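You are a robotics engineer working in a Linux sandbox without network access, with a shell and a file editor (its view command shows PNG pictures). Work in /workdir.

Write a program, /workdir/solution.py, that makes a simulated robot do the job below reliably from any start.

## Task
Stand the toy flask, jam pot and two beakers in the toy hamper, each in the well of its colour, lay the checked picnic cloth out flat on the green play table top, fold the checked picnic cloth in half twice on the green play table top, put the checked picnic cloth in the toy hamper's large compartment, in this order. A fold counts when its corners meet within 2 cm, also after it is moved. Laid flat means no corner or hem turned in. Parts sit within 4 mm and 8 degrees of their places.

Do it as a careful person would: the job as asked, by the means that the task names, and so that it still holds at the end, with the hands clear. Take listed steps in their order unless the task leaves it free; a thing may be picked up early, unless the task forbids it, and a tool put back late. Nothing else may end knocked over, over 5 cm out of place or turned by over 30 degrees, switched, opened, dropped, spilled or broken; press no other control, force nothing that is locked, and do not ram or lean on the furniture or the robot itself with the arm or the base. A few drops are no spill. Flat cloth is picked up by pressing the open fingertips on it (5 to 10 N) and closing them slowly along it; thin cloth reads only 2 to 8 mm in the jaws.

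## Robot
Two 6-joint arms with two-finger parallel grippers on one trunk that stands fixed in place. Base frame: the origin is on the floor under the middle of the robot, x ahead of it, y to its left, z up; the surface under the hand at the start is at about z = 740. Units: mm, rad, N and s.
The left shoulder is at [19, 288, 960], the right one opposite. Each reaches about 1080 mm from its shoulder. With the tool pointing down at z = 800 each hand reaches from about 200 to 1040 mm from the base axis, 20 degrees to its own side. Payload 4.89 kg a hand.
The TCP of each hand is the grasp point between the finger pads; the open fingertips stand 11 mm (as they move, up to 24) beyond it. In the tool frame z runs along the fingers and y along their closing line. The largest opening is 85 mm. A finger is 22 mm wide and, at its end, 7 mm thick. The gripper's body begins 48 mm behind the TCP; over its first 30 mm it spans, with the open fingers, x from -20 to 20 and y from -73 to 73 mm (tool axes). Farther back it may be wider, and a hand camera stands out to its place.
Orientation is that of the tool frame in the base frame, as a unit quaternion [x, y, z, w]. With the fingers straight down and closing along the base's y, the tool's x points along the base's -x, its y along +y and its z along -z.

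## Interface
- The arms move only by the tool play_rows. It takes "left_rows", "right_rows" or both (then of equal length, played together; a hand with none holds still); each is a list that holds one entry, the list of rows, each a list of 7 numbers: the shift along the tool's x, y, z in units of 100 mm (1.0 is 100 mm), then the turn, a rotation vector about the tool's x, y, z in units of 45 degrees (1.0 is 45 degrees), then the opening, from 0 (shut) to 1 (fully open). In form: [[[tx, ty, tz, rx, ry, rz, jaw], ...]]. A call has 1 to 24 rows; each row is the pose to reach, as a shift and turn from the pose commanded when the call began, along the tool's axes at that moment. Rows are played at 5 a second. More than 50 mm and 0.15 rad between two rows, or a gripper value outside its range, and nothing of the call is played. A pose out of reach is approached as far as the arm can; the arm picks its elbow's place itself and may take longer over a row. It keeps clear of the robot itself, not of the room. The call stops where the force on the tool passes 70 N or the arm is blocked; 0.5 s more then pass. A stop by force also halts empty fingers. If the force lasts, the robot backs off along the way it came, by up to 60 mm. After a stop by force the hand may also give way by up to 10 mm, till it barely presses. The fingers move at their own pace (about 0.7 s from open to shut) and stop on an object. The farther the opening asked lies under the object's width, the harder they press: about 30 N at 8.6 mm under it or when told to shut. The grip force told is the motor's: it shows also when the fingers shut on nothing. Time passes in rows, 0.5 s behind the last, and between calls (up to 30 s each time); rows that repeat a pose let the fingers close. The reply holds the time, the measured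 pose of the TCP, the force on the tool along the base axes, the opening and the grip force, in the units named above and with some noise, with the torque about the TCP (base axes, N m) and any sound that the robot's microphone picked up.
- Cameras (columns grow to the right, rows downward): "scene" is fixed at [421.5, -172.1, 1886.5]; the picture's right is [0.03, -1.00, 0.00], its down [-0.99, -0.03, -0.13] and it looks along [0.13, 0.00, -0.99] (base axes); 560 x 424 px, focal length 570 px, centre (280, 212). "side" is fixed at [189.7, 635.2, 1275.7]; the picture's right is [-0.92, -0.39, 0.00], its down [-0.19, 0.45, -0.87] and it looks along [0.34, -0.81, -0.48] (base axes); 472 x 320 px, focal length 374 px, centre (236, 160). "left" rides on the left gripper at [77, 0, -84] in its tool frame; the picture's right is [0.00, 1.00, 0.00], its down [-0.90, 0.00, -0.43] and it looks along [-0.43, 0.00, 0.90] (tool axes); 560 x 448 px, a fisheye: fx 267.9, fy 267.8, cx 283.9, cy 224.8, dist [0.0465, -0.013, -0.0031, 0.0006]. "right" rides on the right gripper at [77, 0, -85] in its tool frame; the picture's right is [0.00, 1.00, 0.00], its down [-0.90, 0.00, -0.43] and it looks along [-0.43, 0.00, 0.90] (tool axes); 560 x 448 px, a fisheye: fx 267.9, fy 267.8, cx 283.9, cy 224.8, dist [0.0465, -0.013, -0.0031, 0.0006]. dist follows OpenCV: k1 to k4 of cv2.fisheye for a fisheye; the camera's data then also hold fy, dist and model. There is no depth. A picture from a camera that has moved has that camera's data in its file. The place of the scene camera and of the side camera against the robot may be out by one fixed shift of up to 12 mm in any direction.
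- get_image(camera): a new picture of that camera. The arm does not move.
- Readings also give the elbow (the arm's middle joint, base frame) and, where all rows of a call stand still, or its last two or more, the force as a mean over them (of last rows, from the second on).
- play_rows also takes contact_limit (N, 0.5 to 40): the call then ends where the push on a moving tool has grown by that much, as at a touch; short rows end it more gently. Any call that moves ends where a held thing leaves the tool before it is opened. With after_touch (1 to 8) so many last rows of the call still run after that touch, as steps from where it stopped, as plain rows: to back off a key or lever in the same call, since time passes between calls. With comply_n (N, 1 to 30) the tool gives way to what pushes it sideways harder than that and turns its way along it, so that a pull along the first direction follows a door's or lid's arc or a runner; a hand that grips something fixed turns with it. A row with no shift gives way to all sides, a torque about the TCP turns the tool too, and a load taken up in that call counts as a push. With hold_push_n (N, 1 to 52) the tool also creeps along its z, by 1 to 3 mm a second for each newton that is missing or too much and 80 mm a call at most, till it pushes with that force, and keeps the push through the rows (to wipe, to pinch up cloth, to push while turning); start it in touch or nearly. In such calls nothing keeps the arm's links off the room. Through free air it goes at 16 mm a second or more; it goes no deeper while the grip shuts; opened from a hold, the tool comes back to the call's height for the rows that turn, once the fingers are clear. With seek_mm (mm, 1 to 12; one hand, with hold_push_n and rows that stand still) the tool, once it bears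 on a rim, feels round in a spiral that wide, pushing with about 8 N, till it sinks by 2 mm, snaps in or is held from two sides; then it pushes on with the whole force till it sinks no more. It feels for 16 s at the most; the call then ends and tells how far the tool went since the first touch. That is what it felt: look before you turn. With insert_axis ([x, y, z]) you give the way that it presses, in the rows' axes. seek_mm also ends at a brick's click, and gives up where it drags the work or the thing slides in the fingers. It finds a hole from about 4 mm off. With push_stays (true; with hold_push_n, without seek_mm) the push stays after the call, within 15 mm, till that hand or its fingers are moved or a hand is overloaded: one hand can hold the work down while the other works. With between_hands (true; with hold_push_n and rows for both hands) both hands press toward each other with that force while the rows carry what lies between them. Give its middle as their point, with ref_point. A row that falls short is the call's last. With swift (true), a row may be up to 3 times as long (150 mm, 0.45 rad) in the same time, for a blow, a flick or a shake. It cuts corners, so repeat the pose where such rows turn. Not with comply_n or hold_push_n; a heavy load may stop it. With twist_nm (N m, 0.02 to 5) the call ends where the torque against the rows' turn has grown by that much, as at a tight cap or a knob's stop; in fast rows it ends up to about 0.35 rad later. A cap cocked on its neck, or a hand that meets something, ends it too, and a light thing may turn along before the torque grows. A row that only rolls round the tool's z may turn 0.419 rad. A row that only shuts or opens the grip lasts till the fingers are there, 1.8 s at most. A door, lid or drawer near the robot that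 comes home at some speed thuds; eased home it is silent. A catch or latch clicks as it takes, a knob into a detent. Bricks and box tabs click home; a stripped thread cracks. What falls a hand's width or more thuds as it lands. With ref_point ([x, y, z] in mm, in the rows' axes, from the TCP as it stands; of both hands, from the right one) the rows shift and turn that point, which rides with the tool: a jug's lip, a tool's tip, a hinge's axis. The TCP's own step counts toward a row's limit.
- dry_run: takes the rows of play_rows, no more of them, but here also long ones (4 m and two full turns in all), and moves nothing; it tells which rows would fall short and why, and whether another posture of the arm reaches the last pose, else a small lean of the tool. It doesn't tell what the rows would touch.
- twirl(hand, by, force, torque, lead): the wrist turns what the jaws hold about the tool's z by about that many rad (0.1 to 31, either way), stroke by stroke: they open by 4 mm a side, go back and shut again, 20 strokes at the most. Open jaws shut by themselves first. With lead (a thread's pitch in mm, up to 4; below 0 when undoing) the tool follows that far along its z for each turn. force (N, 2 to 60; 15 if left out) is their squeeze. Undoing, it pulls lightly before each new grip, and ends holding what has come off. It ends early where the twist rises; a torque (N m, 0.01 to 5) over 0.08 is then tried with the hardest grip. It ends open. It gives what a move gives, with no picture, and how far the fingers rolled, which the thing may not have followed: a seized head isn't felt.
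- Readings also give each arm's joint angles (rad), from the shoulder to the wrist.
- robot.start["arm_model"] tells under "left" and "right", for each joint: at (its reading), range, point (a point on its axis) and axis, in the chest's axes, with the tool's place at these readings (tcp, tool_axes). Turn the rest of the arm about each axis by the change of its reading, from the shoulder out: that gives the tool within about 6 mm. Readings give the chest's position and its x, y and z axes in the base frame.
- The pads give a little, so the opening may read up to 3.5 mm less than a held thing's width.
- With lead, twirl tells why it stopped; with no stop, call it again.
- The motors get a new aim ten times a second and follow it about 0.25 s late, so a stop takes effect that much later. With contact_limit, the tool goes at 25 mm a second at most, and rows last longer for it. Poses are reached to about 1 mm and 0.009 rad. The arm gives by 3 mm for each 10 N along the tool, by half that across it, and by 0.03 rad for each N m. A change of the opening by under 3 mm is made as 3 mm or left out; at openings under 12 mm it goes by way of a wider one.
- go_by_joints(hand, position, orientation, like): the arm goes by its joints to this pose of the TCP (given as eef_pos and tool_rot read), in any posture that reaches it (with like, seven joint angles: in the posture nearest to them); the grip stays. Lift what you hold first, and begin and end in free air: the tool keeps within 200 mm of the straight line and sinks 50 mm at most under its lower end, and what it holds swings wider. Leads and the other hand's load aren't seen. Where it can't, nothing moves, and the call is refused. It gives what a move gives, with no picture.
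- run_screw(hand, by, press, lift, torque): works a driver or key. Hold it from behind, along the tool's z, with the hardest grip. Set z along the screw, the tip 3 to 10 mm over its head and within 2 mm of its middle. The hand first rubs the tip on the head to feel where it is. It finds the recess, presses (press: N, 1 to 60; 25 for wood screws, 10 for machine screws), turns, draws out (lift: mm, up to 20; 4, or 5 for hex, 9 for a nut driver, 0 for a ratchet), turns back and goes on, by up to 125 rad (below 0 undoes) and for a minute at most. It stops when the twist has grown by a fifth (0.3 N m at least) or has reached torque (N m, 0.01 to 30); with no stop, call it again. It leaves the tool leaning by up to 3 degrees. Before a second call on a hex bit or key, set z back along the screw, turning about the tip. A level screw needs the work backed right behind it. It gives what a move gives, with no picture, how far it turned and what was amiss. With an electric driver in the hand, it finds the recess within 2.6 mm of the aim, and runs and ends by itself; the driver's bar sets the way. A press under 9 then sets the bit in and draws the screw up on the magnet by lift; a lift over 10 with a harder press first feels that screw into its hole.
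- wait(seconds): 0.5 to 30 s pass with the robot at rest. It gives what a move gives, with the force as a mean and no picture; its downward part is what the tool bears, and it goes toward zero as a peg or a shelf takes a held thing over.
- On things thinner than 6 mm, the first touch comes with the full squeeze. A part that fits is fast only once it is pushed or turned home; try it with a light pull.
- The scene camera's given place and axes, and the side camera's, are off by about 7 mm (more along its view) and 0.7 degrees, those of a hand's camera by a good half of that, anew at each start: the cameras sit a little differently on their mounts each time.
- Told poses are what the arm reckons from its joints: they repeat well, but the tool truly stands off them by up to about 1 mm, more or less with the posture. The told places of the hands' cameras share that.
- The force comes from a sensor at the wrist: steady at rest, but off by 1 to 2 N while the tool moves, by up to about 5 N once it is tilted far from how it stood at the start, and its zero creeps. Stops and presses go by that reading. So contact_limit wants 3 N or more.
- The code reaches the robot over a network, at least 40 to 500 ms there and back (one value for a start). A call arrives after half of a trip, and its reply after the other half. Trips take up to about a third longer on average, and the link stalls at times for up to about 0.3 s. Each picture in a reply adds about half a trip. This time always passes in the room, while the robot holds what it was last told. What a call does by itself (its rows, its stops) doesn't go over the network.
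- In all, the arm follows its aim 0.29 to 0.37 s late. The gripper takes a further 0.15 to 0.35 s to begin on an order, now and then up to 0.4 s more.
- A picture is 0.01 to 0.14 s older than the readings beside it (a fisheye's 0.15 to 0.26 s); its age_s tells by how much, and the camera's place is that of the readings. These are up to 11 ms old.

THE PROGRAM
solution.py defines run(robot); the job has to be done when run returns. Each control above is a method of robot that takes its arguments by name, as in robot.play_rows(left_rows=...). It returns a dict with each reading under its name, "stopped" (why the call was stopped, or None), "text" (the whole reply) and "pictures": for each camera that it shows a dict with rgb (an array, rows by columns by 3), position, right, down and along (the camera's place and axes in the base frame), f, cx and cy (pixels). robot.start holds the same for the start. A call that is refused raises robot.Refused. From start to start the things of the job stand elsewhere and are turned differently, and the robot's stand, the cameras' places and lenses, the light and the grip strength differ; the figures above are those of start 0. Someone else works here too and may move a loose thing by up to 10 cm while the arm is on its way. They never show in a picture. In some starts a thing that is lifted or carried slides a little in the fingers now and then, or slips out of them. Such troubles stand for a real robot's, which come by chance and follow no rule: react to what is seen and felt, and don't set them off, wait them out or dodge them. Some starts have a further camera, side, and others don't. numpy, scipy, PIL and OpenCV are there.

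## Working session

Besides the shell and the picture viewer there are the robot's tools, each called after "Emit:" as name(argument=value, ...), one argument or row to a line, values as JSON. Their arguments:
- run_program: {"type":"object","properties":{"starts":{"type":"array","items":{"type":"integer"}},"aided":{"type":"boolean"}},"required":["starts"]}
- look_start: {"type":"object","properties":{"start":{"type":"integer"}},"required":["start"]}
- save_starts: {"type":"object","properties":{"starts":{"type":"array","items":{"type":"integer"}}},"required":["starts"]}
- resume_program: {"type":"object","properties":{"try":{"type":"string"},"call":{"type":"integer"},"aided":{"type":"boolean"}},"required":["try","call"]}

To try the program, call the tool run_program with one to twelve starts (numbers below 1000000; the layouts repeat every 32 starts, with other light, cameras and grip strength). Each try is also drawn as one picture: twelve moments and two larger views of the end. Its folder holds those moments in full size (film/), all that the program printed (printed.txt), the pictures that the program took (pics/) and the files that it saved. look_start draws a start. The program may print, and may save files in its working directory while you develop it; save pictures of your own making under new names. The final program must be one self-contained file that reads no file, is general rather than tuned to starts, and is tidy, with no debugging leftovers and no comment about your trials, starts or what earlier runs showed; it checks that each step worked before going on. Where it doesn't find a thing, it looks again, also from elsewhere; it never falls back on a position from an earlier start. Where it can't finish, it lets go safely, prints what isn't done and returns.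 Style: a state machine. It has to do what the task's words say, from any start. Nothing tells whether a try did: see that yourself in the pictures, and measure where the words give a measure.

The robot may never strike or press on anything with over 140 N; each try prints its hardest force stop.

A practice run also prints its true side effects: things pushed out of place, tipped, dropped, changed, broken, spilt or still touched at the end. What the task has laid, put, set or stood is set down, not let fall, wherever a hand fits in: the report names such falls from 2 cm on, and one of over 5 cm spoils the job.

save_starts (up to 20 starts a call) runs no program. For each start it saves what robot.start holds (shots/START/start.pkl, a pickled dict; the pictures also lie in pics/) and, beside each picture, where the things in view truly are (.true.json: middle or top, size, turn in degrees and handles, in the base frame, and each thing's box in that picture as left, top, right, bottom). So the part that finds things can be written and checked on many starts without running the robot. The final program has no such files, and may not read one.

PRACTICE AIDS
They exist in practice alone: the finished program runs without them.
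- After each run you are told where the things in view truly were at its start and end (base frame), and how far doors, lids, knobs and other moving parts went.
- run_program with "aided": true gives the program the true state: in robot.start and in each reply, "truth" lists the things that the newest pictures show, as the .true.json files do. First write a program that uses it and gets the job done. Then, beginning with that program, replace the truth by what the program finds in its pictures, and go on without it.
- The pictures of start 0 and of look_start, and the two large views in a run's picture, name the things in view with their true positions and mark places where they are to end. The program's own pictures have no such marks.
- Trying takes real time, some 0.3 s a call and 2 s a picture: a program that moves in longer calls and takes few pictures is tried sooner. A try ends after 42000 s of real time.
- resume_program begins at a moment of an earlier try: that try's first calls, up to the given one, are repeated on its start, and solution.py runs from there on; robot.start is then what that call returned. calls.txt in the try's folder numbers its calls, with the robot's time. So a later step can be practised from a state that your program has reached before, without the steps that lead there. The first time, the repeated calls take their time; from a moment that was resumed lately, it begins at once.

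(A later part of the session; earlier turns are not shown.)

```bash
cd /workdir; sed -n 1,420p dev/p6_job.py
```

```text
# ---------------------------------------------------------------------------------------- the job

class State(Enum):
    SURVEY = "find the table and the hamper"
    STAND_TOYS = "stand the toys in their wells"
    LAY_FLAT = "lay the cloth out flat"
    SMOOTH = "draw the cloth's sides taut"
    FOLD_ONCE = "fold the cloth in half"
    FOLD_TWICE = "fold the cloth in half again"
    PACK = "put the cloth in the hamper"
    CHECK = "make sure that the hamper is packed"
    DONE = "done"


class HeldToy(namedtuple("HeldToy", "toy foot axis")):
    """A toy in the right hand: its foot and its axis in the tool's axes, from the tip."""

    @classmethod
    def of(cls, sighting, pose):
        return cls(sighting.toy, (sighting.level(0) - pose.tip) @ pose.rot, sighting.axis @ pose.rot)

    def seen_from(self, pose):
        axis = pose.rot @ self.axis
        return Sighting(self.toy, pose.tip + pose.rot @ self.foot + axis * self.toy.height / 2, axis)

    def standing(self, foot, yaw, tilt=0.0):
        """The hand's pose, or poses, that hold the toy with its foot there, upright or tilted."""
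        lean = np.arctan2(-self.axis[0], -self.axis[2])
        pose = Pose(foot, yaw, (lean - np.sign(lean) * tilt) * heading(yaw), 2 * self.toy.radius - 5)
        return pose.shifted(-pose.rot @ self.foot)

    def lying(self, spot, top_bearing):
        """The hand's pose, or poses, that lay the toy on its side at the spot."""
        return self.standing(spot + self.toy.radius * UP, wrap(top_bearing + np.pi * (self.axis[0] > 0)), np.pi / 2)


class Job:
    """The state machine: each state's method looks, acts once and returns the next state."""

    MOST_VISITS = {State.SURVEY: 5, State.STAND_TOYS: 24, State.LAY_FLAT: 30, State.SMOOTH: 40}
    TOY_CARRY_Z = TABLE_Z + 63
    AIMS_AT_A_WELL = np.vstack([np.zeros(2), 1.3 * heading(np.arange(5) * 0.8 * np.pi), 2.6 * heading(np.arange(9) * 2.8)])
    PINCH_OPENING = 46.0

    def __init__(self, robot):
        self.arms = Arms(robot)
        self.first_views = [View(picture, np.zeros(6)) for name, picture in robot.start["pictures"].items() if name != "side"]
        self.room = self.cloth = self.cloth_place = None
        self.toy_taken_at = None
        self.lead = np.pi
        self.tried, self.shares, self.pulled = [], [], []
        self.visits = Counter()

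    def work(self):
        state = State.SURVEY
        while state is not State.DONE:
            self.visits[state] += 1
            if self.visits[state] > self.MOST_VISITS.get(state, 8):
                break
            print("==", state.name)  #DBG
            try:
                state = getattr(self, state.name.lower())()
            except Trouble as trouble:
                print(f"While trying to {state.value}: {trouble}")
                self.let_go()
        self.let_go()
        return state

    # ------------------------------------------------------------------------------------ moving about

    def travel(self, goals, height=TRAVEL_Z):
        stations = self.room.way(self.arms.poses(), goals, height)
        if stations is None:
            raise Trouble("there is no free way for the hands")
        self.arms.move(*stations)

    def look_at(self, point, *viewpoint):
        self.travel({LEFT: PARKED[LEFT], RIGHT: self.room.viewpoint(point, *viewpoint)})
        return self.arms.look()

    def lift(self, hands, height, opening):
        """Opens the hands and draws them back along their fingers."""
        poses = {hand: pose.but(opening=opening) for hand, pose in self.arms.poses(hands).items()}
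        self.arms.move(poses, {}, {hand: pose.shifted(-height * pose.rot[:, 2]) for hand, pose in poses.items()}, step=20)

    def let_go(self):
        """Puts down whatever the hands hold and takes them out of the way."""
        self.cloth = None
        for step in (self.put_toy_back, self.put_cloth_down, self.open_hands, lambda: self.travel(PARKED)):
            try:
                if self.room:
                    step()
            except Trouble as trouble:
                print(f"While letting go: {trouble}")

    def open_hands(self):
        shut = [hand for hand in HANDS if self.arms.asked[hand] < 40]
        if shut:
            self.lift(shut, 20, 44.0)

    # ------------------------------------------------------------------------------------ the room

    def survey(self):
        """Finds the table and the hamper, and from the wells how the right camera sits on its mount."""
        views, self.first_views = self.first_views or [self.arms.look(name) for name in ("scene", *HANDS)], None
        table = find_table(views)
        hampers = [(view, find_hamper(view, table)) for view in views] if table else []
        hampers = [(norm(view.position - at(found.origin, TABLE_Z)), found) for view, found in hampers if found]
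        if not hampers:
            self.arms.move({hand: pose.shifted((-25, 25, 25)) for hand, pose in self.arms.poses().items()})
            raise Trouble("the table and the hamper are not in sight")
        self.room = room = Room(table, min(hampers, key=lambda entry: entry[0])[1])
        sights = []
        for spot, distance, yaw in (((WELL_ROW_X, 0), 215, -0.4), ((WELL_ROW_X, 0), 215, 1.9), ((0, -60), 340, 1.57)):
            view = self.look_at(at(room.hamper.world(spot), WELL_RIM_Z), distance + 15 * (self.visits[State.SURVEY] - 1), yaw)
            room.hamper = find_hamper(view, table) or room.hamper
            sights.append((view, room.hamper))
        self.arms.mount_error, room.hamper = calibrate(sights, room.hamper)
        overview = self.look_at(at(table.world((-40, -100)), TABLE_Z), 440)
        closer = find_table([overview, *(view for view, _ in sights)])
        room.table = closer if closer and norm(closer.origin - table.origin) < 50 else table
        KEEP.update(cal=self.arms.mount_error, hamper=tuple(room.hamper))  #DBG
        return State.STAND_TOYS

    def follow_hamper(self, view):
        """Takes over the hamper's place from its empty wells, else from its outline; tells whether it was moved far."""
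        room = self.room
        wells = [(find_well(view, toy, room.hamper), room.hamper.world(toy.well)) for toy in TOYS if toy not in room.stood]
        shifts = [found[:2] - expected for found, expected in wells if found is not None]
        print("hamper", np.round(shifts, 1).tolist())  #DBG
        if shifts:
            shift = np.median(shifts, axis=0)
            room.hamper = Frame(room.hamper.origin + shift * ramp(norm(shift), 0.0, 2.0), room.hamper.yaw)
            return False
        seen = find_hamper(view, room.table)
        if seen is None:
            raise Trouble("the hamper is not in sight")
        print("hamper outline", seen.origin - room.hamper.origin, np.degrees(seen.yaw - room.hamper.yaw).round(1))  #DBG
        moved = norm(seen.origin - room.hamper.origin) + 100 * abs(seen.yaw - room.hamper.yaw) > 8
        if moved:
            room.hamper = seen
        return moved

    # ------------------------------------------------------------------------------------ the toys

    def stand_toys(self):
        waiting = [toy for toy in TOYS if toy not in self.room.stood]
        if not waiting:
            return State.LAY_FLAT
        toy = min(waiting, key=lambda toy: self.visits[toy] // 4)
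        self.visits[toy] += 1
        if toy not in self.room.loose:
            self.search_toy(toy)
        elif self.room.loose[toy].upright:
            self.put_in_well(self.room.loose.pop(toy))
        else:
            self.stand_up(self.room.loose.pop(toy))
        return State.STAND_TOYS

    def search_toy(self, wanted):
        """Looks from one place after another till the toy is seen, noting the other toys on the way."""
        room = self.room
        room.loose = {}
        for spot, yaw, aslant in (((20, -180), 1.57, 0.42), ((0, 0), 0.1, 0.1), ((40, -180), 0.0, 0.42), ((190, -40), 0.0, 0.3),
                                  ((-40, -420), 0.0, 0.3), ((180, -420), 0.0, 0.3), ((0, 0), 1.57, 0.42)):
            view = self.look_at(at(room.hamper.world(spot), WELL_RIM_Z), 330, yaw, aslant)
            if aslant < 0.2:
                self.follow_hamper(view)
                room.stood += [toy for toy in TOYS if toy not in room.stood and self.is_in_well(toy, view)]
            found = [find_toy(view, toy, room.table, room.hamper) for toy in TOYS if toy not in (*room.stood, *room.loose)]
            room.loose.update({sighting.toy: sighting for sighting in found if sighting})
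            if wanted in (*room.stood, *room.loose):
                return
        raise Trouble(f"the {wanted.name} is not in sight")

    def is_in_well(self, toy, view):
        expected = self.room.in_well(toy)
        seen = expected.fitted(view, LEVEL_AXES)
        print("in well", toy.name, norm(seen.middle - expected.middle).round(1), round(seen.likeness(view, view.colour(toy.colour)), 2))  #DBG
        return norm(seen.middle - expected.middle) < 5 and seen.likeness(view, view.colour(toy.colour)) > 0.6

    def toy_grip(self, sighting, purposes):
        """The best pose to take the toy in, and a function that gives the pose to put it down in once it is held.

        Each purpose gives a choice of such poses for a held toy; the first that can be served is taken.
        """
        room, toy = self.room, sighting.toy
        away = bearing(sighting.middle - ARM_BASE[RIGHT])
        turns = np.arange(-2.4, 2.5, 0.2) if sighting.upright else wrap(bearing(sighting.axis) - away + np.array([0, np.pi]))
        yaw, lean = (grid.ravel() for grid in np.meshgrid(away + turns, np.arange(-1.1, 1.11, 0.1)))
        grips = Pose(sighting.level(toy.grip_at), yaw, lean[:, None] * heading(yaw), 2 * toy.radius + 18)
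        grips = grips.shifted((10 if sighting.upright else 6) * grips.rot[..., 2])
        slack = np.minimum(room.slack(RIGHT, grips), room.slack(RIGHT, grips.shifted(70 * UP)))
        ideal = np.zeros(2) if sighting.upright else -np.pi / 4 * sighting.axis[:2]
        costs = 2 * norm(grips.lean - ideal) + 0.1 * np.abs(yaw - np.pi / 2) - ramp(slack, 0, 15)
        for places, index in product(purposes, sorted(np.flatnonzero(slack > 0), key=costs.__getitem__)[:80]):
            ends = places(HeldToy.of(sighting, grips[index]))
            free = np.minimum(room.slack(RIGHT, ends.shifted(4 * UP)), room.slack(RIGHT, ends.shifted(60 * UP))) > 0
            if free.any():
                return grips[index], lambda held: places(held)[tuple(np.argwhere(free)[0])]
        raise Trouble(f"the {toy.name} can't be reached")

    def take_toy(self, sighting, *purposes):
        """Takes the toy, looking again from above it and once more before the jaws shut."""
        arms, toy = self.arms, sighting.toy
        for _ in range(3):
            grip, place = self.toy_grip(sighting, purposes)
            self.travel({RIGHT: grip.shifted(UP * (toy.height - toy.grip_at + 35))})
            seen, sighting = sighting, find_toy(arms.look(), toy, self.room.table, self.room.hamper)
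            if sighting is None or sighting.upright != seen.upright:
                raise Trouble(f"the {toy.name} is not where it was")
            if norm(sighting.level(0) - seen.level(0)) < 5:
                break
        grip = grip.shifted(sighting.middle - seen.middle)
        touched = arms.move({RIGHT: grip.but(tip=at(grip.tip, arms.pose(RIGHT).tip[2] - 10))}, {RIGHT: grip}, contact_limit=6)
        view = arms.look()
        seen = sighting.fitted(view, LEVEL_AXES)
        print("take", toy.name, "lean %.1f" % norm(grip.lean), seen.middle - sighting.middle, round(seen.likeness(view, view.colour(toy.colour)), 2))  #DBG
        if touched or norm(seen.middle - sighting.middle) > 4 or seen.likeness(view, view.colour(toy.colour)) < 0.5:
            raise Trouble(f"the {toy.name} is not between the jaws")
        self.toy_taken_at = grip.but(opening=2 * toy.radius - 5)
        arms.move({RIGHT: self.toy_taken_at}, hold=2)
        if abs(arms.width(RIGHT) - 2 * toy.radius) > 3.8:
            raise Trouble(f"the jaws did not shut on the {toy.name}")
        return HeldToy.of(seen.fitted(arms.look(), LEVEL_AXES), arms.pose(RIGHT)), place

    def after_sliding(self, held, view):
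        """The held toy as it now sits in the jaws."""
        pose = self.arms.pose(RIGHT)
        seen = held.seen_from(pose).fitted(view, np.eye(3), pose.rot[:, 1])
        if seen.likeness(view, view.colour(held.toy.colour)) < 0.4:
            raise Trouble(f"the {held.toy.name} has shifted in the jaws")
        now = HeldToy.of(seen, pose)
        print("slid", now.foot - held.foot, (now.axis - held.axis)[0] * 57 // 1)  #DBG
        return now if norm((now.foot - held.foot) / (2.0, 2.0, 3.0)) > 1 else held

    def put_in_well(self, sighting):
        arms, room, toy = self.arms, self.room, sighting.toy
        yaws = room.hamper.yaw + np.array([1.57, 1.3, 1.85, -1.57])
        held, place = self.take_toy(sighting, lambda held: held.standing(room.in_well(toy).level(0), yaws))
        above, rim = (self.TOY_CARRY_Z - HAMPER_FLOOR_Z) * UP, (WELL_RIM_Z + 5 - HAMPER_FLOOR_Z) * UP
        for _ in range(3):
            beside = place(held).shifted(above + at(48 * heading(room.hamper.yaw), 0))
            self.travel({RIGHT: room.reaching(RIGHT, beside)}, beside.tip[2])
            view = arms.look()
            if not self.follow_hamper(view):
                break
        seated = place(self.after_sliding(held, view))
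        arms.move({RIGHT: seated.shifted(above)}, {RIGHT: seated.shifted(rim + 4 * UP)}, step=25)
        for offset in self.AIMS_AT_A_WELL:
            aim = seated.shifted(at(offset, 0))
            arms.move({RIGHT: aim.shifted(rim)}, {}, {RIGHT: aim.shifted(-6 * UP)}, step=5, contact_limit=4)
            print("set", toy.name, arms.pose(RIGHT).tip - seated.tip)  #DBG
            if arms.pose(RIGHT).tip[2] < seated.tip[2] + 7:
                break
            arms.move({RIGHT: aim.shifted(rim)})
        else:
            raise Trouble(f"the {toy.name} does not go into its well")
        self.release_toy()
        if self.is_in_well(toy, arms.look()):
            room.stood.append(toy)

    def stand_up(self, sighting):
        """Stands a fallen toy on a bare part of the table; where that is out of reach, first lays it more handily."""
        room = self.room
        view = self.look_at(sighting.middle, 260)
        sighting = find_toy(view, sighting.toy, room.table, room.hamper)
        if sighting is None or sighting.upright:
            return
        grid = Map(room.table, TABLE_HALF - 20, 5.0)
        bare = np.pad(view.sample([view.green], grid.points)[0] > 0.5, 1).astype(np.uint8)
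        spots = grid.points[::5, ::5][cv2.distanceTransform(bare, cv2.DIST_L2, 3)[1:-1:5, 1:-1:5] * grid.pitch > 55]
        spots = spots[np.argsort(norm(spots - sighting.middle) + norm(spots[:, :2] - HANDY_PLACE))[:12], None]
        yaws = np.array([0.0, 0.6, -0.6, 1.2, -1.2, 1.8, -1.8, 2.4, -2.4])
        homeward = bearing(ARM_BASE[RIGHT] - sighting.middle) + yaws[:5]
        held, place = self.take_toy(sighting, lambda held: held.standing(spots, yaws), lambda held: held.lying(spots, homeward))
        self.travel({RIGHT: place(held).shifted(25 * UP)})
        self.toy_taken_at = place(self.after_sliding(held, self.arms.look()))
        self.put_toy_back()

    def put_toy_back(self):
        place, self.toy_taken_at = self.toy_taken_at, None
        if place and self.arms.width(RIGHT) > place.opening + 1:
            if norm((self.arms.pose(RIGHT).tip - place.tip)[:2]) > 15:
                self.travel({RIGHT: place.shifted(20 * UP)}, TRAVEL_Z + 15)
            self.arms.move({RIGHT: place.shifted(6 * UP)}, {RIGHT: place.shifted(-8 * UP)}, step=5, contact_limit=4)
            self.release_toy()

    def release_toy(self):
        self.toy_taken_at = None
        pose = self.arms.pose(RIGHT).but(opening=self.arms.width(RIGHT) + 9)
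        self.arms.move({RIGHT: pose}, {}, {RIGHT: pose.shifted(60 * UP)}, step=25)

    # ------------------------------------------------------------------------------------ handling the cloth

    def see_cloth(self, distance=440):
        """The cloth as it lies now, seen whole from above."""
        room = self.room
        spots = [room.table.world(spot) for spot in ((-40, -150), (0, 130), (100, -250), (-150, -250), (150, 200))]
        for spot in spots if self.cloth is None else ():
            for _ in range(3):
                view = self.look_at(at(spot if self.cloth_place is None else self.cloth_place, TABLE_Z), distance)
                cloth = Cloth(view, room.table, room.hamper)
                self.cloth_place = cloth.centre if cloth.seen else None
                print("SEE", TS(), *(("share %.2f" % cloth.share, cloth.whole, cloth.sides.round(), "unev %.1f" % cloth.unevenness) if cloth.seen else ()))  #DBG
                if not cloth.seen or cloth.whole:
                    break
                distance += 40
            if cloth.seen:
                self.cloth = cloth
                break
        if self.cloth is None:
            raise Trouble("the cloth is not in sight")
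        return self.cloth

    def holding(self):
        return [hand for hand in HANDS if self.arms.asked[hand] == 0 and self.arms.width(hand) > 0.4]

    def reach_cloth(self, poses):
        """Takes the hands to the cloth and, if it lies spread or folded, makes sure that it is still there."""
        cloth, self.cloth = self.cloth, None
        self.travel(poses)
        if cloth.unevenness < 14 and cloth.has_moved(self.arms.look()):
            raise Trouble("the cloth has been moved")

    def pinch(self, grips, push=6):
        """Presses the open fingertips on the cloth and shuts them slowly, so that a ridge rises between them."""
        arms, poses = self.arms, {hand: grip.pose for hand, grip in grips.items()}
        self.reach_cloth(poses)
        for extra in (0, 8):
            opening = max(pose.opening for pose in poses.values()) + extra
            if extra:
                arms.move(*({hand: pose.but(opening=opening).shifted(rise * UP) for hand, pose in poses.items()}
                            for rise in (10, 10, 0)))
            openings = [opening] * 4 + list(np.arange(opening - 6, 11, -6)) + [0.0] * 3
            now = arms.poses(poses)
            arms.move(*({hand: now[hand].but(opening=jaw) for hand in now} for jaw in openings), hold_push_n=push + extra / 4)
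            W = [arms.width(hand) for hand in poses]  #DBG
            self.ease_off(poses)
            print("pinched", W, [(hand[0], arms.width(hand), round(arms.pose(hand).tip[2] - 740, 1), round(float(norm(poses[hand].lean)), 1), round(grips[hand].cost, 1)) for hand in poses])  #DBG
            poses = {hand: pose for hand, pose in poses.items() if hand not in self.holding()}
            if not poses:
                return
        raise Trouble("the pinch missed the cloth")

    def ease_off(self, hands):
        """Takes the fingertips just off the table, where they can finish shutting on the ridge."""
        with suppress(Trouble):
            self.arms.move({hand: pose.shifted(4 * UP) for hand, pose in self.arms.poses(hands).items()}, step=2, hold=2)

    def carry(self, stations, step, **options):
        self.arms.move(*stations, step=step, hold=1, **options)
        if len(self.holding()) < len(stations[0]):
            raise Trouble("the cloth has slipped out of the jaws")

    def open_out(self, outward, stroke):
        """Opens the jaws while they press on the cloth, which spreads the ridge; the hands give way outward."""
        poses, openings = self.arms.poses(outward), np.array([13, 13, 13, 13, 13, 20, 27, 34, 41, 48, 48])
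        stations = [{hand: pose.but(opening=jaw).shifted(at(stroke * jaw / openings[-1] * heading(outward[hand]), 0))
                     for hand, pose in poses.items()} for jaw in openings]
        self.arms.move(stations[0], hold=1)
        self.arms.move(*stations[1:], hold_push_n=5)
        print("opened", [(round(self.arms.pose(h).tip[2] - 740, 1), self.arms.readings[h + "_contact_force"][2]) for h in outward])  #DBG
        self.lift(outward, 40, openings[-1])

    def lay(self, plan):
        self.lead = plan.goal.yaw
        self.arms.move(*plan.lay[:-1], step=30)
        self.arms.move(plan.lay[-1], step=8)
        SNAP(self, "laid")  #DBG
        outward = {hand: grip.outward + plan.swing for hand, grip in plan.grips.items()}
        self.tried = [np.array([plan.lay[-1][hand].tip[:2] + 60 * heading(way) for hand, way in outward.items()])]
        self.cloth_place = plan.goal.world((-CLOTH_SIDE / 2, 0))
        self.pulled = []
        self.open_out(outward, CORNER_HOLD.stroke)

    def lay_by_one_hand(self, hand):
        pose = self.arms.pose(hand)
        outward = min(pose.yaw + np.array([-0.5, 0.5]) * np.pi, key=lambda angle: abs(wrap(angle - self.lead)))
        start = Frame(pose.tip[:2] + 30 * heading(self.lead), self.lead)
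        plan = self.room.plan_on_table([{hand: Grip(pose, outward, 0.0)}], start, CORNER_HOLD)
        if plan is None:
            raise Trouble("there is no room to lay the cloth")
        self.carry(plan.carry, 38)
        self.lay(plan)

    def put_cloth_down(self):
        """Sets held cloth straight down if it is still low; else one hand lets go of it and the other lays it."""
        held = self.arms.poses(self.holding())
        if any(pose.tip[2] > TABLE_Z + 160 for pose in held.values()):
            hand, other = (RIGHT, LEFT) if RIGHT in held else (LEFT, RIGHT)
            self.lift([other], 20, 44.0)
            self.travel({other: PARKED[other]})
            self.lay_by_one_hand(hand)
        elif held:
            self.arms.move({hand: pose.but(tip=at(pose.tip, floor_under(pose.tip, self.room.hamper) + 12))
                            for hand, pose in held.items()}, step=5, contact_limit=5)

    # ------------------------------------------------------------------------------------ laying it flat

    def lay_flat(self):
        cloth = self.see_cloth()
        if self.is_flat(cloth):
            self.shares = []
            return State.FOLD_ONCE
        if self.slack_sides(cloth):
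            return State.SMOOTH
        self.shares.append(cloth.share)
        stuck = len(self.shares) > 3 and max(self.shares[-3:]) < min(self.shares[-4] + 0.05, 0.85)
        best = (-np.inf,)
        choices = [(promise - 0.6 * self.staleness(corners), corners) for promise, corners in self.choices(cloth, stuck)]
        for promise, corners in sorted(choices, key=lambda choice: -choice[0]):
            if promise > best[0]:
                for plan in self.spreading_plans(cloth, corners):
                    best = max(best, (promise - 0.25 * plan.cost, plan, corners), key=lambda entry: entry[0])
        if len(best) == 1:
            raise Trouble("no corner of the cloth can be reached")
        _, plan, corners = best
```

```bash
cd /workdir; sed -n 421,900p dev/p6_job.py
```

```text
        print("CHOSE", [(TID(k.point), int(np.degrees(k.angle)), round(k.sureness, 1)) for k in corners], "d %d" % norm(corners[0].point - corners[-1].point), "merit %.1f cost %.1f swing %.1f lead %d" % (best[0], plan.cost, plan.swing, np.degrees(plan.goal.yaw)), "out", [int(np.degrees(wrap(g.outward + plan.swing - plan.goal.yaw))) for g in plan.grips.values()], "of", [(TID(k.point), round(k.sureness, 1)) for k in cloth.corners if k.sureness > .2 or TID(k.point) != "-"])  #DBG
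        self.tried.append(np.array([corner.point for corner in corners]))
        self.lead = plan.goal.yaw - plan.swing
        self.pinch(plan.grips)
        self.carry(plan.carry[:1], 38)
        if SHAKE and cloth.share < 0.75:
            self.shake(plan.grips)
        self.carry(plan.carry[1:], 38)
        self.lead = plan.goal.yaw
        if len(corners) == 1:
            self.shares = []
        elif norm(corners[0].point - corners[1].point) < 0.97 * CLOTH_SIDE or corners[1].sureness < 0.5:
            plan = self.stretch(plan, corners)
        self.lay(plan)
        return State.LAY_FLAT

    @staticmethod
    def is_flat(cloth):
        return cloth.unevenness < 9 and np.all(np.abs(cloth.sides - CLOTH_SIDE) < 11)

    def choices(self, cloth, stuck):
        """Corners to take, singly or in pairs with the truer one first, each choice with how much it promises.

        Hung by one corner, a heap comes down as a kite with its side corners tucked under. Hung by its apex and a
        shoulder, the kite comes down with a whole hem showing, and hung by the ends of that hem it comes down flat.
        """
        for corner in cloth.corners:
            yield 0.15 + 0.6 * corner.sureness + norm(corner.point - cloth.centre) / 600, (corner,)
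        if stuck:
            return
        length, shoulders = cloth.shoulders()
        for apex, shoulder, width in shoulders:
            yield ramp(length / CLOTH_SIDE, 1.0, 1.17) * (1.3 + width / 200), (apex, shoulder)
        for pair in permutations(cloth.corners, 2):
            other, surer = sorted(pair, key=lambda corner: corner.sureness)
            span = norm(surer.point - other.point) / CLOTH_SIDE
            if 0.55 < span < 1.1:
                trust = 1.2 + surer.sureness + 0.8 * other.sureness
                yield cloth.hem_between(*pair) * ramp(span, 0.35, 0.9) * trust, (surer, other)

    def staleness(self, corners):
        """How often the same choice has just been made."""
        return sum(len(points) == len(corners) and all(norm(points - corner.point).min() < 45 for corner in corners)
                   for points in self.tried)

    def spreading_plans(self, cloth, corners):
        room, origin = self.room, np.mean([corner.point for corner in corners], axis=0)
        if len(corners) == 1:
            start, hold = Frame(origin, bearing(-corners[0].sides.sum(axis=0))), CORNER_HOLD
        else:
            line = corners[0].point - corners[1].point
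            start = Frame(origin, bearing(left_of(line) * (1 if left_of(line) @ (origin - cloth.centre) > 0 else -1)))
            span = max(norm(line), CLOTH_SIDE)
            hold = hem_hold(span, span - norm(line), start.local(corners[0].point)[1])
        for order in permutations(corners):
            sites = {hand: corner_sites(cloth, corner, room.hamper, start.yaw) for hand, corner in zip((RIGHT, LEFT), order)}
            plan = room.plan_on_table(room.grips(sites, self.PINCH_OPENING), start, hold)
            if plan:
                yield plan

    def shake(self, hands):
        """Shakes the hanging cloth, well above the toys, so that its bunches fall open."""
        poses = self.arms.poses(hands)
        for rise, way in product((90, 40), (-1, 1)):
            low, high = ({hand: self.room.reaching(hand, pose.shifted(shift)) for hand, pose in poses.items()}
                         for shift in (rise * UP, at(way * 70 * heading(self.lead), rise + 80)))
            if self.room.is_clear(self.arms.poses(), [low, high]):
                SNAP(self, "unshaken")  #DBG
                self.carry([low], 38)
                self.carry([high, high, low, low] * 3 + [high, low] * 3 + [low] * 2, 130, swift=True)
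                self.carry([poses], 20)
                SNAP(self, "shaken")  #DBG
                return

    def stretch(self, plan, corners):
        """Draws the hands apart till the held edge is taut, which tells its length, and plans anew how to lay it."""
        arms, room, poses = self.arms, self.room, self.arms.poses()
        line = poses[LEFT].tip - poses[RIGHT].tip
        for span, left_part in product(CLOTH_SIDE * np.array([1.16, 1.05, 0.95, 0.85]), (0.5, 0.2, 0.8)):
            wider = unit(line) * max(span - norm(line), 0)
            apart = {hand: room.reaching(hand, poses[hand].shifted(wider * part))
                     for hand, part in zip(HANDS, (left_part, left_part - 1))}
            if room.is_clear(poses, [apart]):
                break
        else:
            raise Trouble("there is no room to stretch the cloth")
        arms.move({hand: pose.shifted(-SIDE[hand] * 8 * unit(line)) for hand, pose in poses.items()})
        taut = arms.move(apart, step=4, contact_limit=3.5)
        poses = arms.poses()
        line, middle = poses[LEFT].tip - poses[RIGHT].tip, (poses[LEFT].tip + poses[RIGHT].tip) / 2
        print("stretched", taut, int(norm(line)), int(span), [arms.width(hand) for hand in HANDS]); SNAP(self, "taut")  #DBG
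        if len(self.holding()) < 2 or not taut and norm(line) > 1.1 * CLOTH_SIDE:
            raise Trouble("the hands do not hold one edge of the cloth")
        arms.move({hand: pose.shifted(-SIDE[hand] * 4 * unit(line)) for hand, pose in poses.items()})
        grips = {hand: Grip(arms.pose(hand), grip.outward + plan.swing, 0.0) for hand, grip in plan.grips.items()}
        start = Frame(middle[:2] + 27 * heading(plan.goal.yaw), plan.goal.yaw)
        surer_side = left_of(heading(plan.goal.yaw - plan.swing)) @ (corners[0].point - corners[1].point)
        hold = hem_hold(norm(line) + 20, 0.0, surer_side)._replace(lead=plan.goal.yaw)
        plan = room.plan_on_table([grips], start, hold)
        if plan is None:
            raise Trouble("there is no room to lay the cloth")
        self.carry(plan.carry, 30)
        return plan

    def slack_sides(self, cloth):
        """The sides of a spread cloth that ridges still shorten and that haven't been pulled yet, shortest first."""
        if cloth.share < 0.78 or cloth.unevenness > 32:
            return []
        sides = sorted(zip(cloth.tips, np.roll(cloth.tips, -1, axis=0)), key=lambda ends: norm(ends[1] - ends[0]))
        return [(one, other) for one, other in sides if norm(other - one) < CLOTH_SIDE - 9
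                and all(norm((one + other) / 2 - middle) > 80 for middle in self.pulled)]

    def smooth(self):
        """Presses a fingertip on each end of a short side and draws the two apart."""
        arms, cloth = self.arms, self.see_cloth()
        if self.is_flat(cloth) or not self.slack_sides(cloth):
            return State.LAY_FLAT
        ends = np.array(self.slack_sides(cloth)[0])
        middle, along = ends.mean(axis=0), unit(ends[1] - ends[0])
        self.pulled.append(middle)
        line = middle + 16 * unit(cloth.centre - middle) + np.arange(-170, 171)[:, None] * along
        line = line[[cloth.depth(point) > 0 for point in line]]
        stroke = at(max(CLOTH_SIDE + 8 - len(line), 8) / 2 * along, 0)
        sites = [[Site(at(spot, TABLE_Z + 8), bearing(along) + skew, 0.2 * abs(skew)) for skew in (0, -0.8, 0.8, 1.57)]
                 for spot in line[[9, -10]]]
        ways = [grips for order in permutations(sites) for grips in self.room.grips(dict(zip(HANDS, order)), 0.0)]
        for grips in sorted(ways, key=lambda grips: sum(grip.cost for grip in grips.values())):
            poses = {hand: grip.pose for hand, grip in grips.items()}
            apart = {hand: self.room.reaching(hand, pose.shifted(stroke * np.sign((pose.tip[:2] - middle) @ along)))
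                     for hand, pose in poses.items()}
            if self.room.is_clear(poses, [apart]) and self.room.way(arms.poses(), poses, TRAVEL_Z):
                break
        else:
            print("unreached", ends.round().tolist(), len(ways), self.room.table)  #DBG
            raise Trouble("a side of the cloth is out of the hands' reach")
        self.reach_cloth(poses)
        arms.move(*[poses] * 6, apart, step=3, hold=1, hold_push_n=5)
        print("pulled", [TID(p) for p in ends], int(norm(ends[1] - ends[0])), "stroke %d" % norm(stroke), [(round(arms.pose(h).tip[2] - 740, 1), round(float(norm(poses[h].lean)), 1)) for h in HANDS])  #DBG
        self.lift(HANDS, 40, 0.0)
        return State.SMOOTH

    # ------------------------------------------------------------------------------------ folding and packing

    def fold_once(self):
        cloth = self.see_cloth()
        if not self.is_flat(cloth):
            return State.LAY_FLAT
        self.fold(cloth, (0, 1), 48.0)
        return State.FOLD_TWICE

    def fold_twice(self):
        cloth = self.see_cloth(360)
        long = int(cloth.sides.argmax()) % 2
        if not self.is_folded(cloth, np.roll([1.0, 0.5, 1.0, 0.5], long)):
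            return State.LAY_FLAT
        self.fold(cloth, (long,), 54.0)
        return State.PACK

    @staticmethod
    def is_folded(cloth, parts):
        """Layers that lie askew on each other make the outline larger than that part of the cloth's sides."""
        excess = cloth.sides / parts - CLOTH_SIDE
        return cloth.unevenness < 14 and excess.max() < 24 and excess.min() > -28

    def fold(self, cloth, sides, opening):
        """Lifts the cloth by the middles of two facing sides, so that its halves hang together, and lays it."""
        room, plans = self.room, []
        middles = side_middles(cloth.box)
        for side, flip, way in product(sides, (0, 2), (1, -1)):
            left, right = middles[side - flip], middles[side + flip - 2]
            start = Frame((left + right) / 2, bearing(way * left_of(left - right)))
            sites = {hand: [Site(at(point - SIDE[hand] * 13 * unit(left - right), TABLE_Z + 6), start.yaw, 0.0)]
                     for hand, point in zip(HANDS, (left, right))}
            plans.append(room.plan_on_table(room.grips(sites, opening), start, fold_hold(norm(left - right))))
        plan = self.cheapest(plans)
        self.pinch(plan.grips)
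        self.carry(plan.carry, 22)
        SNAP(self, "hung")  #DBG
        self.arms.move(*plan.lay, step=18)
        self.lift(HANDS, 35, 30.0)

    def cheapest(self, plans):
        plan = min(filter(None, plans), key=lambda plan: plan.cost, default=None)
        if plan is None:
            raise Trouble("the cloth is out of the hands' reach")
        print("plan cost %.1f swing %.1f lead %d" % (plan.cost, plan.swing, np.degrees(plan.goal.yaw)), plan.goal.origin, "yaws", [round(float(g.pose.yaw), 1) for g in plan.grips.values()], "end leans", [round(float(norm(p.lean)), 1) for p in plan.lay[-1].values()])  #DBG
        self.cloth_place, self.lead = plan.goal.world((-CLOTH_SIDE / 4, 0)), plan.goal.yaw
        return plan

    def pack(self):
        """Lifts the folded cloth by a ridge next to its last fold and lays it in the large compartment."""
        room, lead = self.room, self.lead
        self.see_hamper()
        cloth = self.see_cloth(300)
        if not self.is_folded(cloth, 0.5):
            return State.LAY_FLAT
        ends = cloth.box[np.argsort(cloth.box @ heading(lead))[2:]]
        across = left_of(ends[0] - ends[1])
        start = Frame(ends.mean(axis=0), bearing(across * np.sign(across @ heading(lead))))
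        places = [(0.3 * abs(swing), Frame(room.hamper.world(COMPARTMENT - 60 * heading(swing)), room.hamper.yaw + np.pi + swing))
                  for swing in np.pi / 2 * np.arange(-1, 3)]
        plans = []
        for left, right in permutations(ends):
            sites = {hand: [Site(at(point - SIDE[hand] * 12 * unit(left - right) - 31 * heading(start.yaw), TABLE_Z + 10),
                                 start.yaw, 0.0)] for hand, point in zip(HANDS, (left, right))}
            plans.append(room.plan(room.grips(sites, 50.0), start, places, PACK_HOLD))
        plan = self.cheapest(plans)
        self.lead = lead
        self.pinch(plan.grips, 9)
        self.carry(plan.carry, 22)
        SNAP(self, "hung")  #DBG
        self.arms.move(*plan.lay, step=18)
        SNAP(self, "laid")  #DBG
        self.open_out(dict.fromkeys(HANDS, plan.goal.yaw), 0)
        return State.CHECK

    def see_hamper(self):
        for _ in range(3):
            view = self.look_at(at(self.room.hamper.origin, HAMPER_FLOOR_Z), 300)
            if not self.follow_hamper(view):
                break
        return view

    def check(self):
        room, view = self.room, self.see_hamper()
        room.stood = [toy for toy in TOYS if self.is_in_well(toy, view)]
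        cloth = Cloth(view, room.table, room.hamper, HAMPER_FLOOR_Z + 6)
        print("END", TS(), *(("share %.2f" % cloth.share, cloth.sides.round(), "unev %.1f" % cloth.unevenness) if cloth.seen else ()))  #DBG
        return State.DONE


def run(robot):
    state = Job(robot).work()
    steps = list(State)
    if state is not State.DONE:
        print("Not done: " + "; ".join(step.value for step in steps[steps.index(state):-1]) + ".")
```

```bash
cd /workdir; cat dev/p2_vision.py dev/p4_cloth.py
```

```text
# ---------------------------------------------------------------------------------------- pictures

TABLE_CHROMA = np.array([-0.20, -0.14])
OWN_FINGERS = np.array([(0, 448), (70, 328), (125, 322), (165, 266), (206, 266), (206, 335), (188, 355), (215, 392),
                        (353, 392), (380, 355), (362, 335), (362, 266), (403, 266), (443, 322), (498, 328), (560, 440),
                        (560, 448)], np.int32)


def pick(layer, pixels, blend=cv2.INTER_LINEAR):
    """The layer's values at a row or a grid of pixels."""
    if not pixels.size:
        return np.zeros(pixels.shape[:-1] + layer.shape[2:])
    values = cv2.remap(np.asarray(layer, np.float32), pixels.reshape(len(pixels), -1, 2).astype(np.float32), None, blend)
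    return values.reshape(pixels.shape[:-1] + layer.shape[2:])


class View:
    """One picture with its camera. Colours are judged against the table's green, which shows the cast."""

    def __init__(self, picture, mount_error):
        self.picture = picture
        self.fisheye = picture.get("model") == "fisheye"
        self.focal = np.array([picture["f"], picture.get("fy", picture["f"])])
        self.middle = np.array([picture["cx"], picture["cy"]]) - 0.5
        self.remount(mount_error)
        self.rgb = np.asarray(picture["rgb"], np.float32)
        self.log = np.log(cv2.GaussianBlur(self.rgb, (0, 0), 0.7) + 4)
        red, blue = self.log[..., 0] - self.log[..., 1], self.log[..., 2] - self.log[..., 1]
        self.green = (red + blue < -0.17) & (red < -0.02) & (blue < -0.02)
        cast = [np.median(c[self.green]) for c in (red, blue)] - TABLE_CHROMA if self.green.sum() > 2000 else (0, 0)
        self.red, self.blue = red - np.float32(cast[0]), blue - np.float32(cast[1])
        self.white = ramp(self.red + self.blue, -0.22, -0.12) * ramp(-np.hypot(self.red, self.blue), -0.36, -0.24)
        self.clear = np.ones(red.shape, np.float32)
        if self.fisheye:
            self.clear = cv2.circle(0 * self.clear, tuple(int(c) for c in self.middle), 290, 1, -1)
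            cv2.fillPoly(self.clear, [OWN_FINGERS], 0)

    def remount(self, error):
        """Corrects the camera's told place by a shift and a turn in its own axes."""
        axes = np.column_stack([self.picture[name] for name in ("right", "down", "along")])
        self.position = np.asarray(self.picture["position"]) + axes @ error[:3]
        self.axes = axes @ turn(error[3:])

    def bend(self, angle):
        return np.polyval([*self.picture["dist"][::-1], 1.0], angle ** 2)

    def project(self, points):
        seen = (np.asarray(points, float) - self.position) @ self.axes
        if not self.fisheye:
            return self.middle + self.focal * seen[..., :2] / np.maximum(seen[..., 2:], 1.0)
        angle = np.arctan2(norm(seen[..., :2]), seen[..., 2])
        return self.middle + self.focal * unit(seen[..., :2]) * (angle * self.bend(np.minimum(angle, 1.4)))[..., None]

    def on_level(self, pixels, z):
        """The points at height z that the pixels show."""
        flat = (np.asarray(pixels, float) - self.middle) / self.focal
        if self.fisheye:
            angle = norm(flat)
            for _ in range(6):
                angle = norm(flat) / self.bend(angle)
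            flat = unit(flat) * np.tan(np.minimum(angle, 1.5))[..., None]
        rays = at(flat, 1.0) @ self.axes.T
        return self.position + rays * ((z - self.position[2]) / np.minimum(rays[..., 2:], -1e-3))

    def sample(self, layers, points):
        """The values of the picture's layers at a grid of points."""
        pixels = self.project(points)
        return [pick(layer, pixels) for layer in layers]

    def colour(self, name):
        """How surely, from 0 to 1, each pixel has the named colour."""
        red, blue = self.red, self.blue
        if name == "blue":
            return ramp(blue - red, 0.25, 0.55) * ramp(-red, 0.05, 0.15) * ramp(blue, 0.0, 0.15)
        if name == "yellow":
            return ramp(-blue, 0.33, 0.55) * ramp(red, -0.08, 0.0)
        if name == "purple":
            return ramp(blue, 0.1, 0.3) * ramp(red, -0.02, 0.06) * ramp(blue - red, 0.0, 0.08)
        if name == "straw":
            return ramp(red, -0.08, -0.02) * ramp(red, 0.35, 0.25) * ramp(-blue, 0.07, 0.14) * ramp(-blue, 0.6, 0.45)
        if name == "pink":
            return ramp(red, 0.05, 0.25) * ramp(blue - 0.22 * red, -0.02, 0.04) * ramp(red - blue, -0.04, 0.04)
        return ramp(red, 0.25, 0.45) * ramp(0.22 * red - np.abs(blue), -0.02, 0.04)


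class Map:
    """A grid of points on a level; rows run along the frame's x and columns along its y."""

    def __init__(self, frame, half, pitch, z=TABLE_Z):
        self.frame, self.half, self.pitch = frame, np.asarray(half, float), pitch
        x, y = (np.arange(-h, h + pitch / 2, pitch) for h in self.half)
        self.points = at(frame.world(np.stack(np.meshgrid(x, y, indexing="ij"), axis=-1)), z)

    def world(self, cells):
        return self.frame.world(np.asarray(cells, float) * self.pitch - self.half)

    def cells(self, points):
        return (self.frame.local(points) + self.half) / self.pitch


def find_rectangle(votes, grid, half, turns):
    """The frame of the rectangle of that size that gathers the most votes on the grid, or None."""
    size = tuple(int(2 * length / grid.pitch) | 1 for length in half[::-1])
    middle = tuple((np.array(votes.shape[::-1]) - 1) / 2)
    best = (0.2, None)
    for degrees in turns:
        turned = cv2.warpAffine(votes, cv2.getRotationMatrix2D(middle, -degrees, 1), votes.shape[::-1])
        scores = cv2.GaussianBlur(cv2.blur(turned, size, borderType=cv2.BORDER_CONSTANT), (0, 0), 1.5)
        _, score, _, cell = cv2.minMaxLoc(scores)
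        if score > best[0]:
            frame = Frame(grid.world(middle[::-1]), grid.frame.yaw + np.radians(degrees))
            best = (score, Frame(frame.world((np.array(cell) - middle)[::-1] * grid.pitch), frame.yaw))
    return best[1]


def find_table(views):
    """The frame in the middle of the green table top, or None."""
    grid = Map(Frame(np.array([750.0, 0.0]), 0.0), (750, 1100), 5.0)
    green, clear = np.max([view.sample([view.green * view.clear, view.clear], grid.points) for view in views], axis=0)
    return find_rectangle(2 * green - clear, grid, TABLE_HALF, np.arange(-30, 31, 1.0))


# ---------------------------------------------------------------------------------------- the cloth

Corner = namedtuple("Corner", "index point sides angle sureness")


class Cloth:
    """The cloth's outline as one view shows it, counter-clockwise, and what can be told from that outline."""

    PITCH = 1.25

    def __init__(self, view, table, hamper, z=TABLE_Z + 2):
        self.grid = grid = Map(table, TABLE_HALF + 60, self.PITCH, z)
        red, straw, green, clear, shade = view.sample(
            [view.colour("red"), view.colour("straw"), view.green, view.clear, view.red], grid.points)
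        checks = cv2.morphologyEx((red * clear > 0.5).astype(np.uint8), cv2.MORPH_OPEN, self.brush(2))
        body = cv2.morphologyEx(checks, cv2.MORPH_CLOSE, self.brush(13))
        body = self.largest(cv2.morphologyEx(body, cv2.MORPH_OPEN, self.brush(4)))
        # The pale checks along the outline can be told only from the table's green and the hamper's straw.
        near = cv2.dilate(body, self.brush(16))
        ground = (green > 0.5) | ((straw > 0.5) & (hamper.beyond(HAMPER_HALF, grid.points) < 20) & (body == 0))
        doubtful = cv2.dilate(cv2.erode((1 - near) & ~ground, self.brush(4)), self.brush(18))
        mask = (body | near & (1 - doubtful)) & ~ground & (clear > 0.5)
        self.mask = self.largest(cv2.morphologyEx(mask, cv2.MORPH_OPEN, self.brush(2)))
        self.share = float(self.mask.sum()) * (self.PITCH / CLOTH_SIDE) ** 2
        self.seen = self.share > 0.04
        if not self.seen:
            return
        self.whole = clear[cv2.dilate(self.mask, self.brush(5)) > 0].min() > 0.5
        contour = cv2.findContours(self.mask, cv2.RETR_EXTERNAL, cv2.CHAIN_APPROX_NONE)[0][0][:, 0, ::-1]
        self.outline = spaced(grid.world(contour), 1.05)
        self.centre = grid.world(np.argwhere(self.mask).mean(axis=0))
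        inner = cv2.erode(self.mask, self.brush(2)) > 0
        self.spots, self.whiteness = grid.points[inner][:, :2], np.exp(-shade[inner])

    def brush(self, radius):
        return cv2.getStructuringElement(cv2.MORPH_ELLIPSE, (2 * int(radius / self.PITCH) + 1,) * 2)

    @staticmethod
    def largest(mask):
        contours = cv2.findContours(mask, cv2.RETR_EXTERNAL, cv2.CHAIN_APPROX_SIMPLE)[0]
        return cv2.drawContours(0 * mask, sorted(contours, key=cv2.contourArea)[-1:], -1, 1, -1)

    def depth(self, point):
        """How far inside the outline the point lies."""
        return cv2.pointPolygonTest(self.outline.astype(np.float32), tuple(map(float, point[:2])), True)

    def has_moved(self, view):
        """Whether the view shows much table where the cloth was, or checks where it wasn't."""
        red, green = view.sample([view.colour("red"), view.green], self.grid.points)
        near = norm(self.grid.points - view.position) < 240
        bare = (green > 0.5) & (cv2.erode(self.mask, self.brush(6)) > 0)
        covered = (red > 0.5) & (cv2.dilate(self.mask, self.brush(12)) == 0)
        print("moved?", int((bare & near).sum() * 1.56), int((covered & near).sum() * 1.56))  #DBG
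        return ((bare | covered) & near).sum() * self.PITCH ** 2 > 700

    def hem_likeness(self, points, direction):
        """1 where the checks run along the direction, as they do at a hem; -1 where they cross it diagonally."""
        near = norm(self.spots - points.mean(axis=0)) < 24
        spots, whiteness = self.spots[near], self.whiteness[near]
        if len(spots) < 50:
            return 0.0
        angles = np.linspace(0, np.pi, 36, endpoint=False)
        waves = np.exp(2j * np.pi / CHECK_PERIOD * spots @ heading(bearing(direction) + angles).T)
        power = np.abs((whiteness - whiteness.mean()) @ waves) ** 4
        return float(power @ np.cos(4 * angles) / power.sum())

    def corner_at(self, index):
        """The outline's corner at that point, with how surely it is one of the cloth's own four."""
        runs = [self.outline[(index + way * np.arange(5, 40)) % len(self.outline)] for way in (-1, 1)]
        sides = np.array([unit(np.polyfit(np.arange(len(run)), run, 1)[0]) for run in runs])
        angle = np.arccos(np.clip(sides[0] @ sides[1], -1, 1))
        point = self.outline[index]
        if 0.6 < angle < 2.2:
            sharp = crossing([run.mean(axis=0) for run in runs], sides)
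            point = sharp if norm(sharp - point) < 7 else point
        hems = np.mean([self.hem_likeness(run, side) for run, side in zip(runs, sides)])
        return Corner(index, point, sides, angle, ramp(abs(angle - np.pi / 2), 0.5, 0.2) * ramp(hems, 0.0, 0.65))

    @cached_property
    def corners(self):
        outline = self.outline
        bend = wrap(bearing(np.roll(outline, -22, axis=0) - outline) - bearing(outline - np.roll(outline, 22, axis=0)))
        bend = np.mean([np.roll(bend, shift) for shift in range(-3, 4)], axis=0)
        corners = []
        while bend.max() > 0.5:
            corners.append(self.corner_at(int(bend.argmax())))
            bend[(corners[-1].index + np.arange(-24, 25)) % len(bend)] = 0
        return corners

    def hem_between(self, one, other):
        """How surely the outline from one corner on to the other is a straight hem."""
        run = np.roll(self.outline, -one.index, axis=0)[:(other.index - one.index) % len(self.outline)]
        straight = ramp(np.abs((run - one.point) @ left_of(unit(other.point - one.point))).max(), 50, 22)
        if not straight:
            return 0.0
        hems = [self.hem_likeness(part, part[-1] - part[0]) for part in np.array_split(run, 7)[1:-1]]
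        return straight * ramp(np.mean(hems), -0.1, 0.6)

    def shoulders(self):
        """The outline's length, and its widest point on either side of that line with the farther end and the width."""
        points = self.outline[::4]
        lengths = norm(points[:, None] - points)
        ends = [self.corner_at(4 * index) for index in np.unravel_index(lengths.argmax(), lengths.shape)]
        beside = (self.outline - ends[0].point) @ left_of(unit(ends[1].point - ends[0].point))
        apex = max(ends, key=lambda end: norm(end.point - self.centre))
        away = np.abs(norm(self.outline - apex.point) - 1.07 * CLOTH_SIDE)
        widest = [int(np.argmax(way * beside - 0.5 * away)) for way in (1, -1)]
        return lengths.max(), [(apex, self.corner_at(index), abs(beside[index])) for index in widest]

    @cached_property
    def box(self):
        """The corners of the four-sided figure that fits the outline, in order round it."""
        box = cv2.boxPoints(cv2.minAreaRect(self.outline.astype(np.float32))).astype(float)
        for _ in range(2):
            ends = np.roll(box, -1, axis=0)
            aims = np.linspace(box, ends, 41, axis=1)[:, 3:-3]
            runs = self.outline[norm(aims[:, :, None] - self.outline).argmin(axis=-1)].astype(np.float32)
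            lines = np.array([cv2.fitLine(run, cv2.DIST_HUBER, 0, 0.01, 0.01)[:, 0] for run in runs], float)
            if np.abs(np.sum(lines[:, :2] * unit(ends - box), axis=-1)).min() > 0.95:
                box = np.array([crossing(pair[:, 2:], pair[:, :2]) for pair in (lines[[i - 1, i]] for i in range(4))])
        return box

    @property
    def sides(self):
        """The lengths of the box's sides; each runs from the corner of its number to the next."""
        return norm(np.roll(self.box, -1, axis=0) - self.box)

    @cached_property
    def tips(self):
        """The points of the outline that reach farthest into the box's corners."""
        return self.outline[np.argmax(self.outline @ (self.box - self.box.mean(axis=0)).T, axis=0)]

    @property
    def unevenness(self):
        """How far the outline and the box stray from each other at the most."""
        distances = norm(np.vstack([self.box, spaced(self.box, 2.0)])[:, None] - self.outline)
        return max(distances.min(axis=0).max(), distances.min(axis=1).max())


def crossing(points, directions):
    """Where two lines meet."""
    normals = left_of(directions)
    return np.linalg.solve(normals, np.sum(normals * points, axis=-1))
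```

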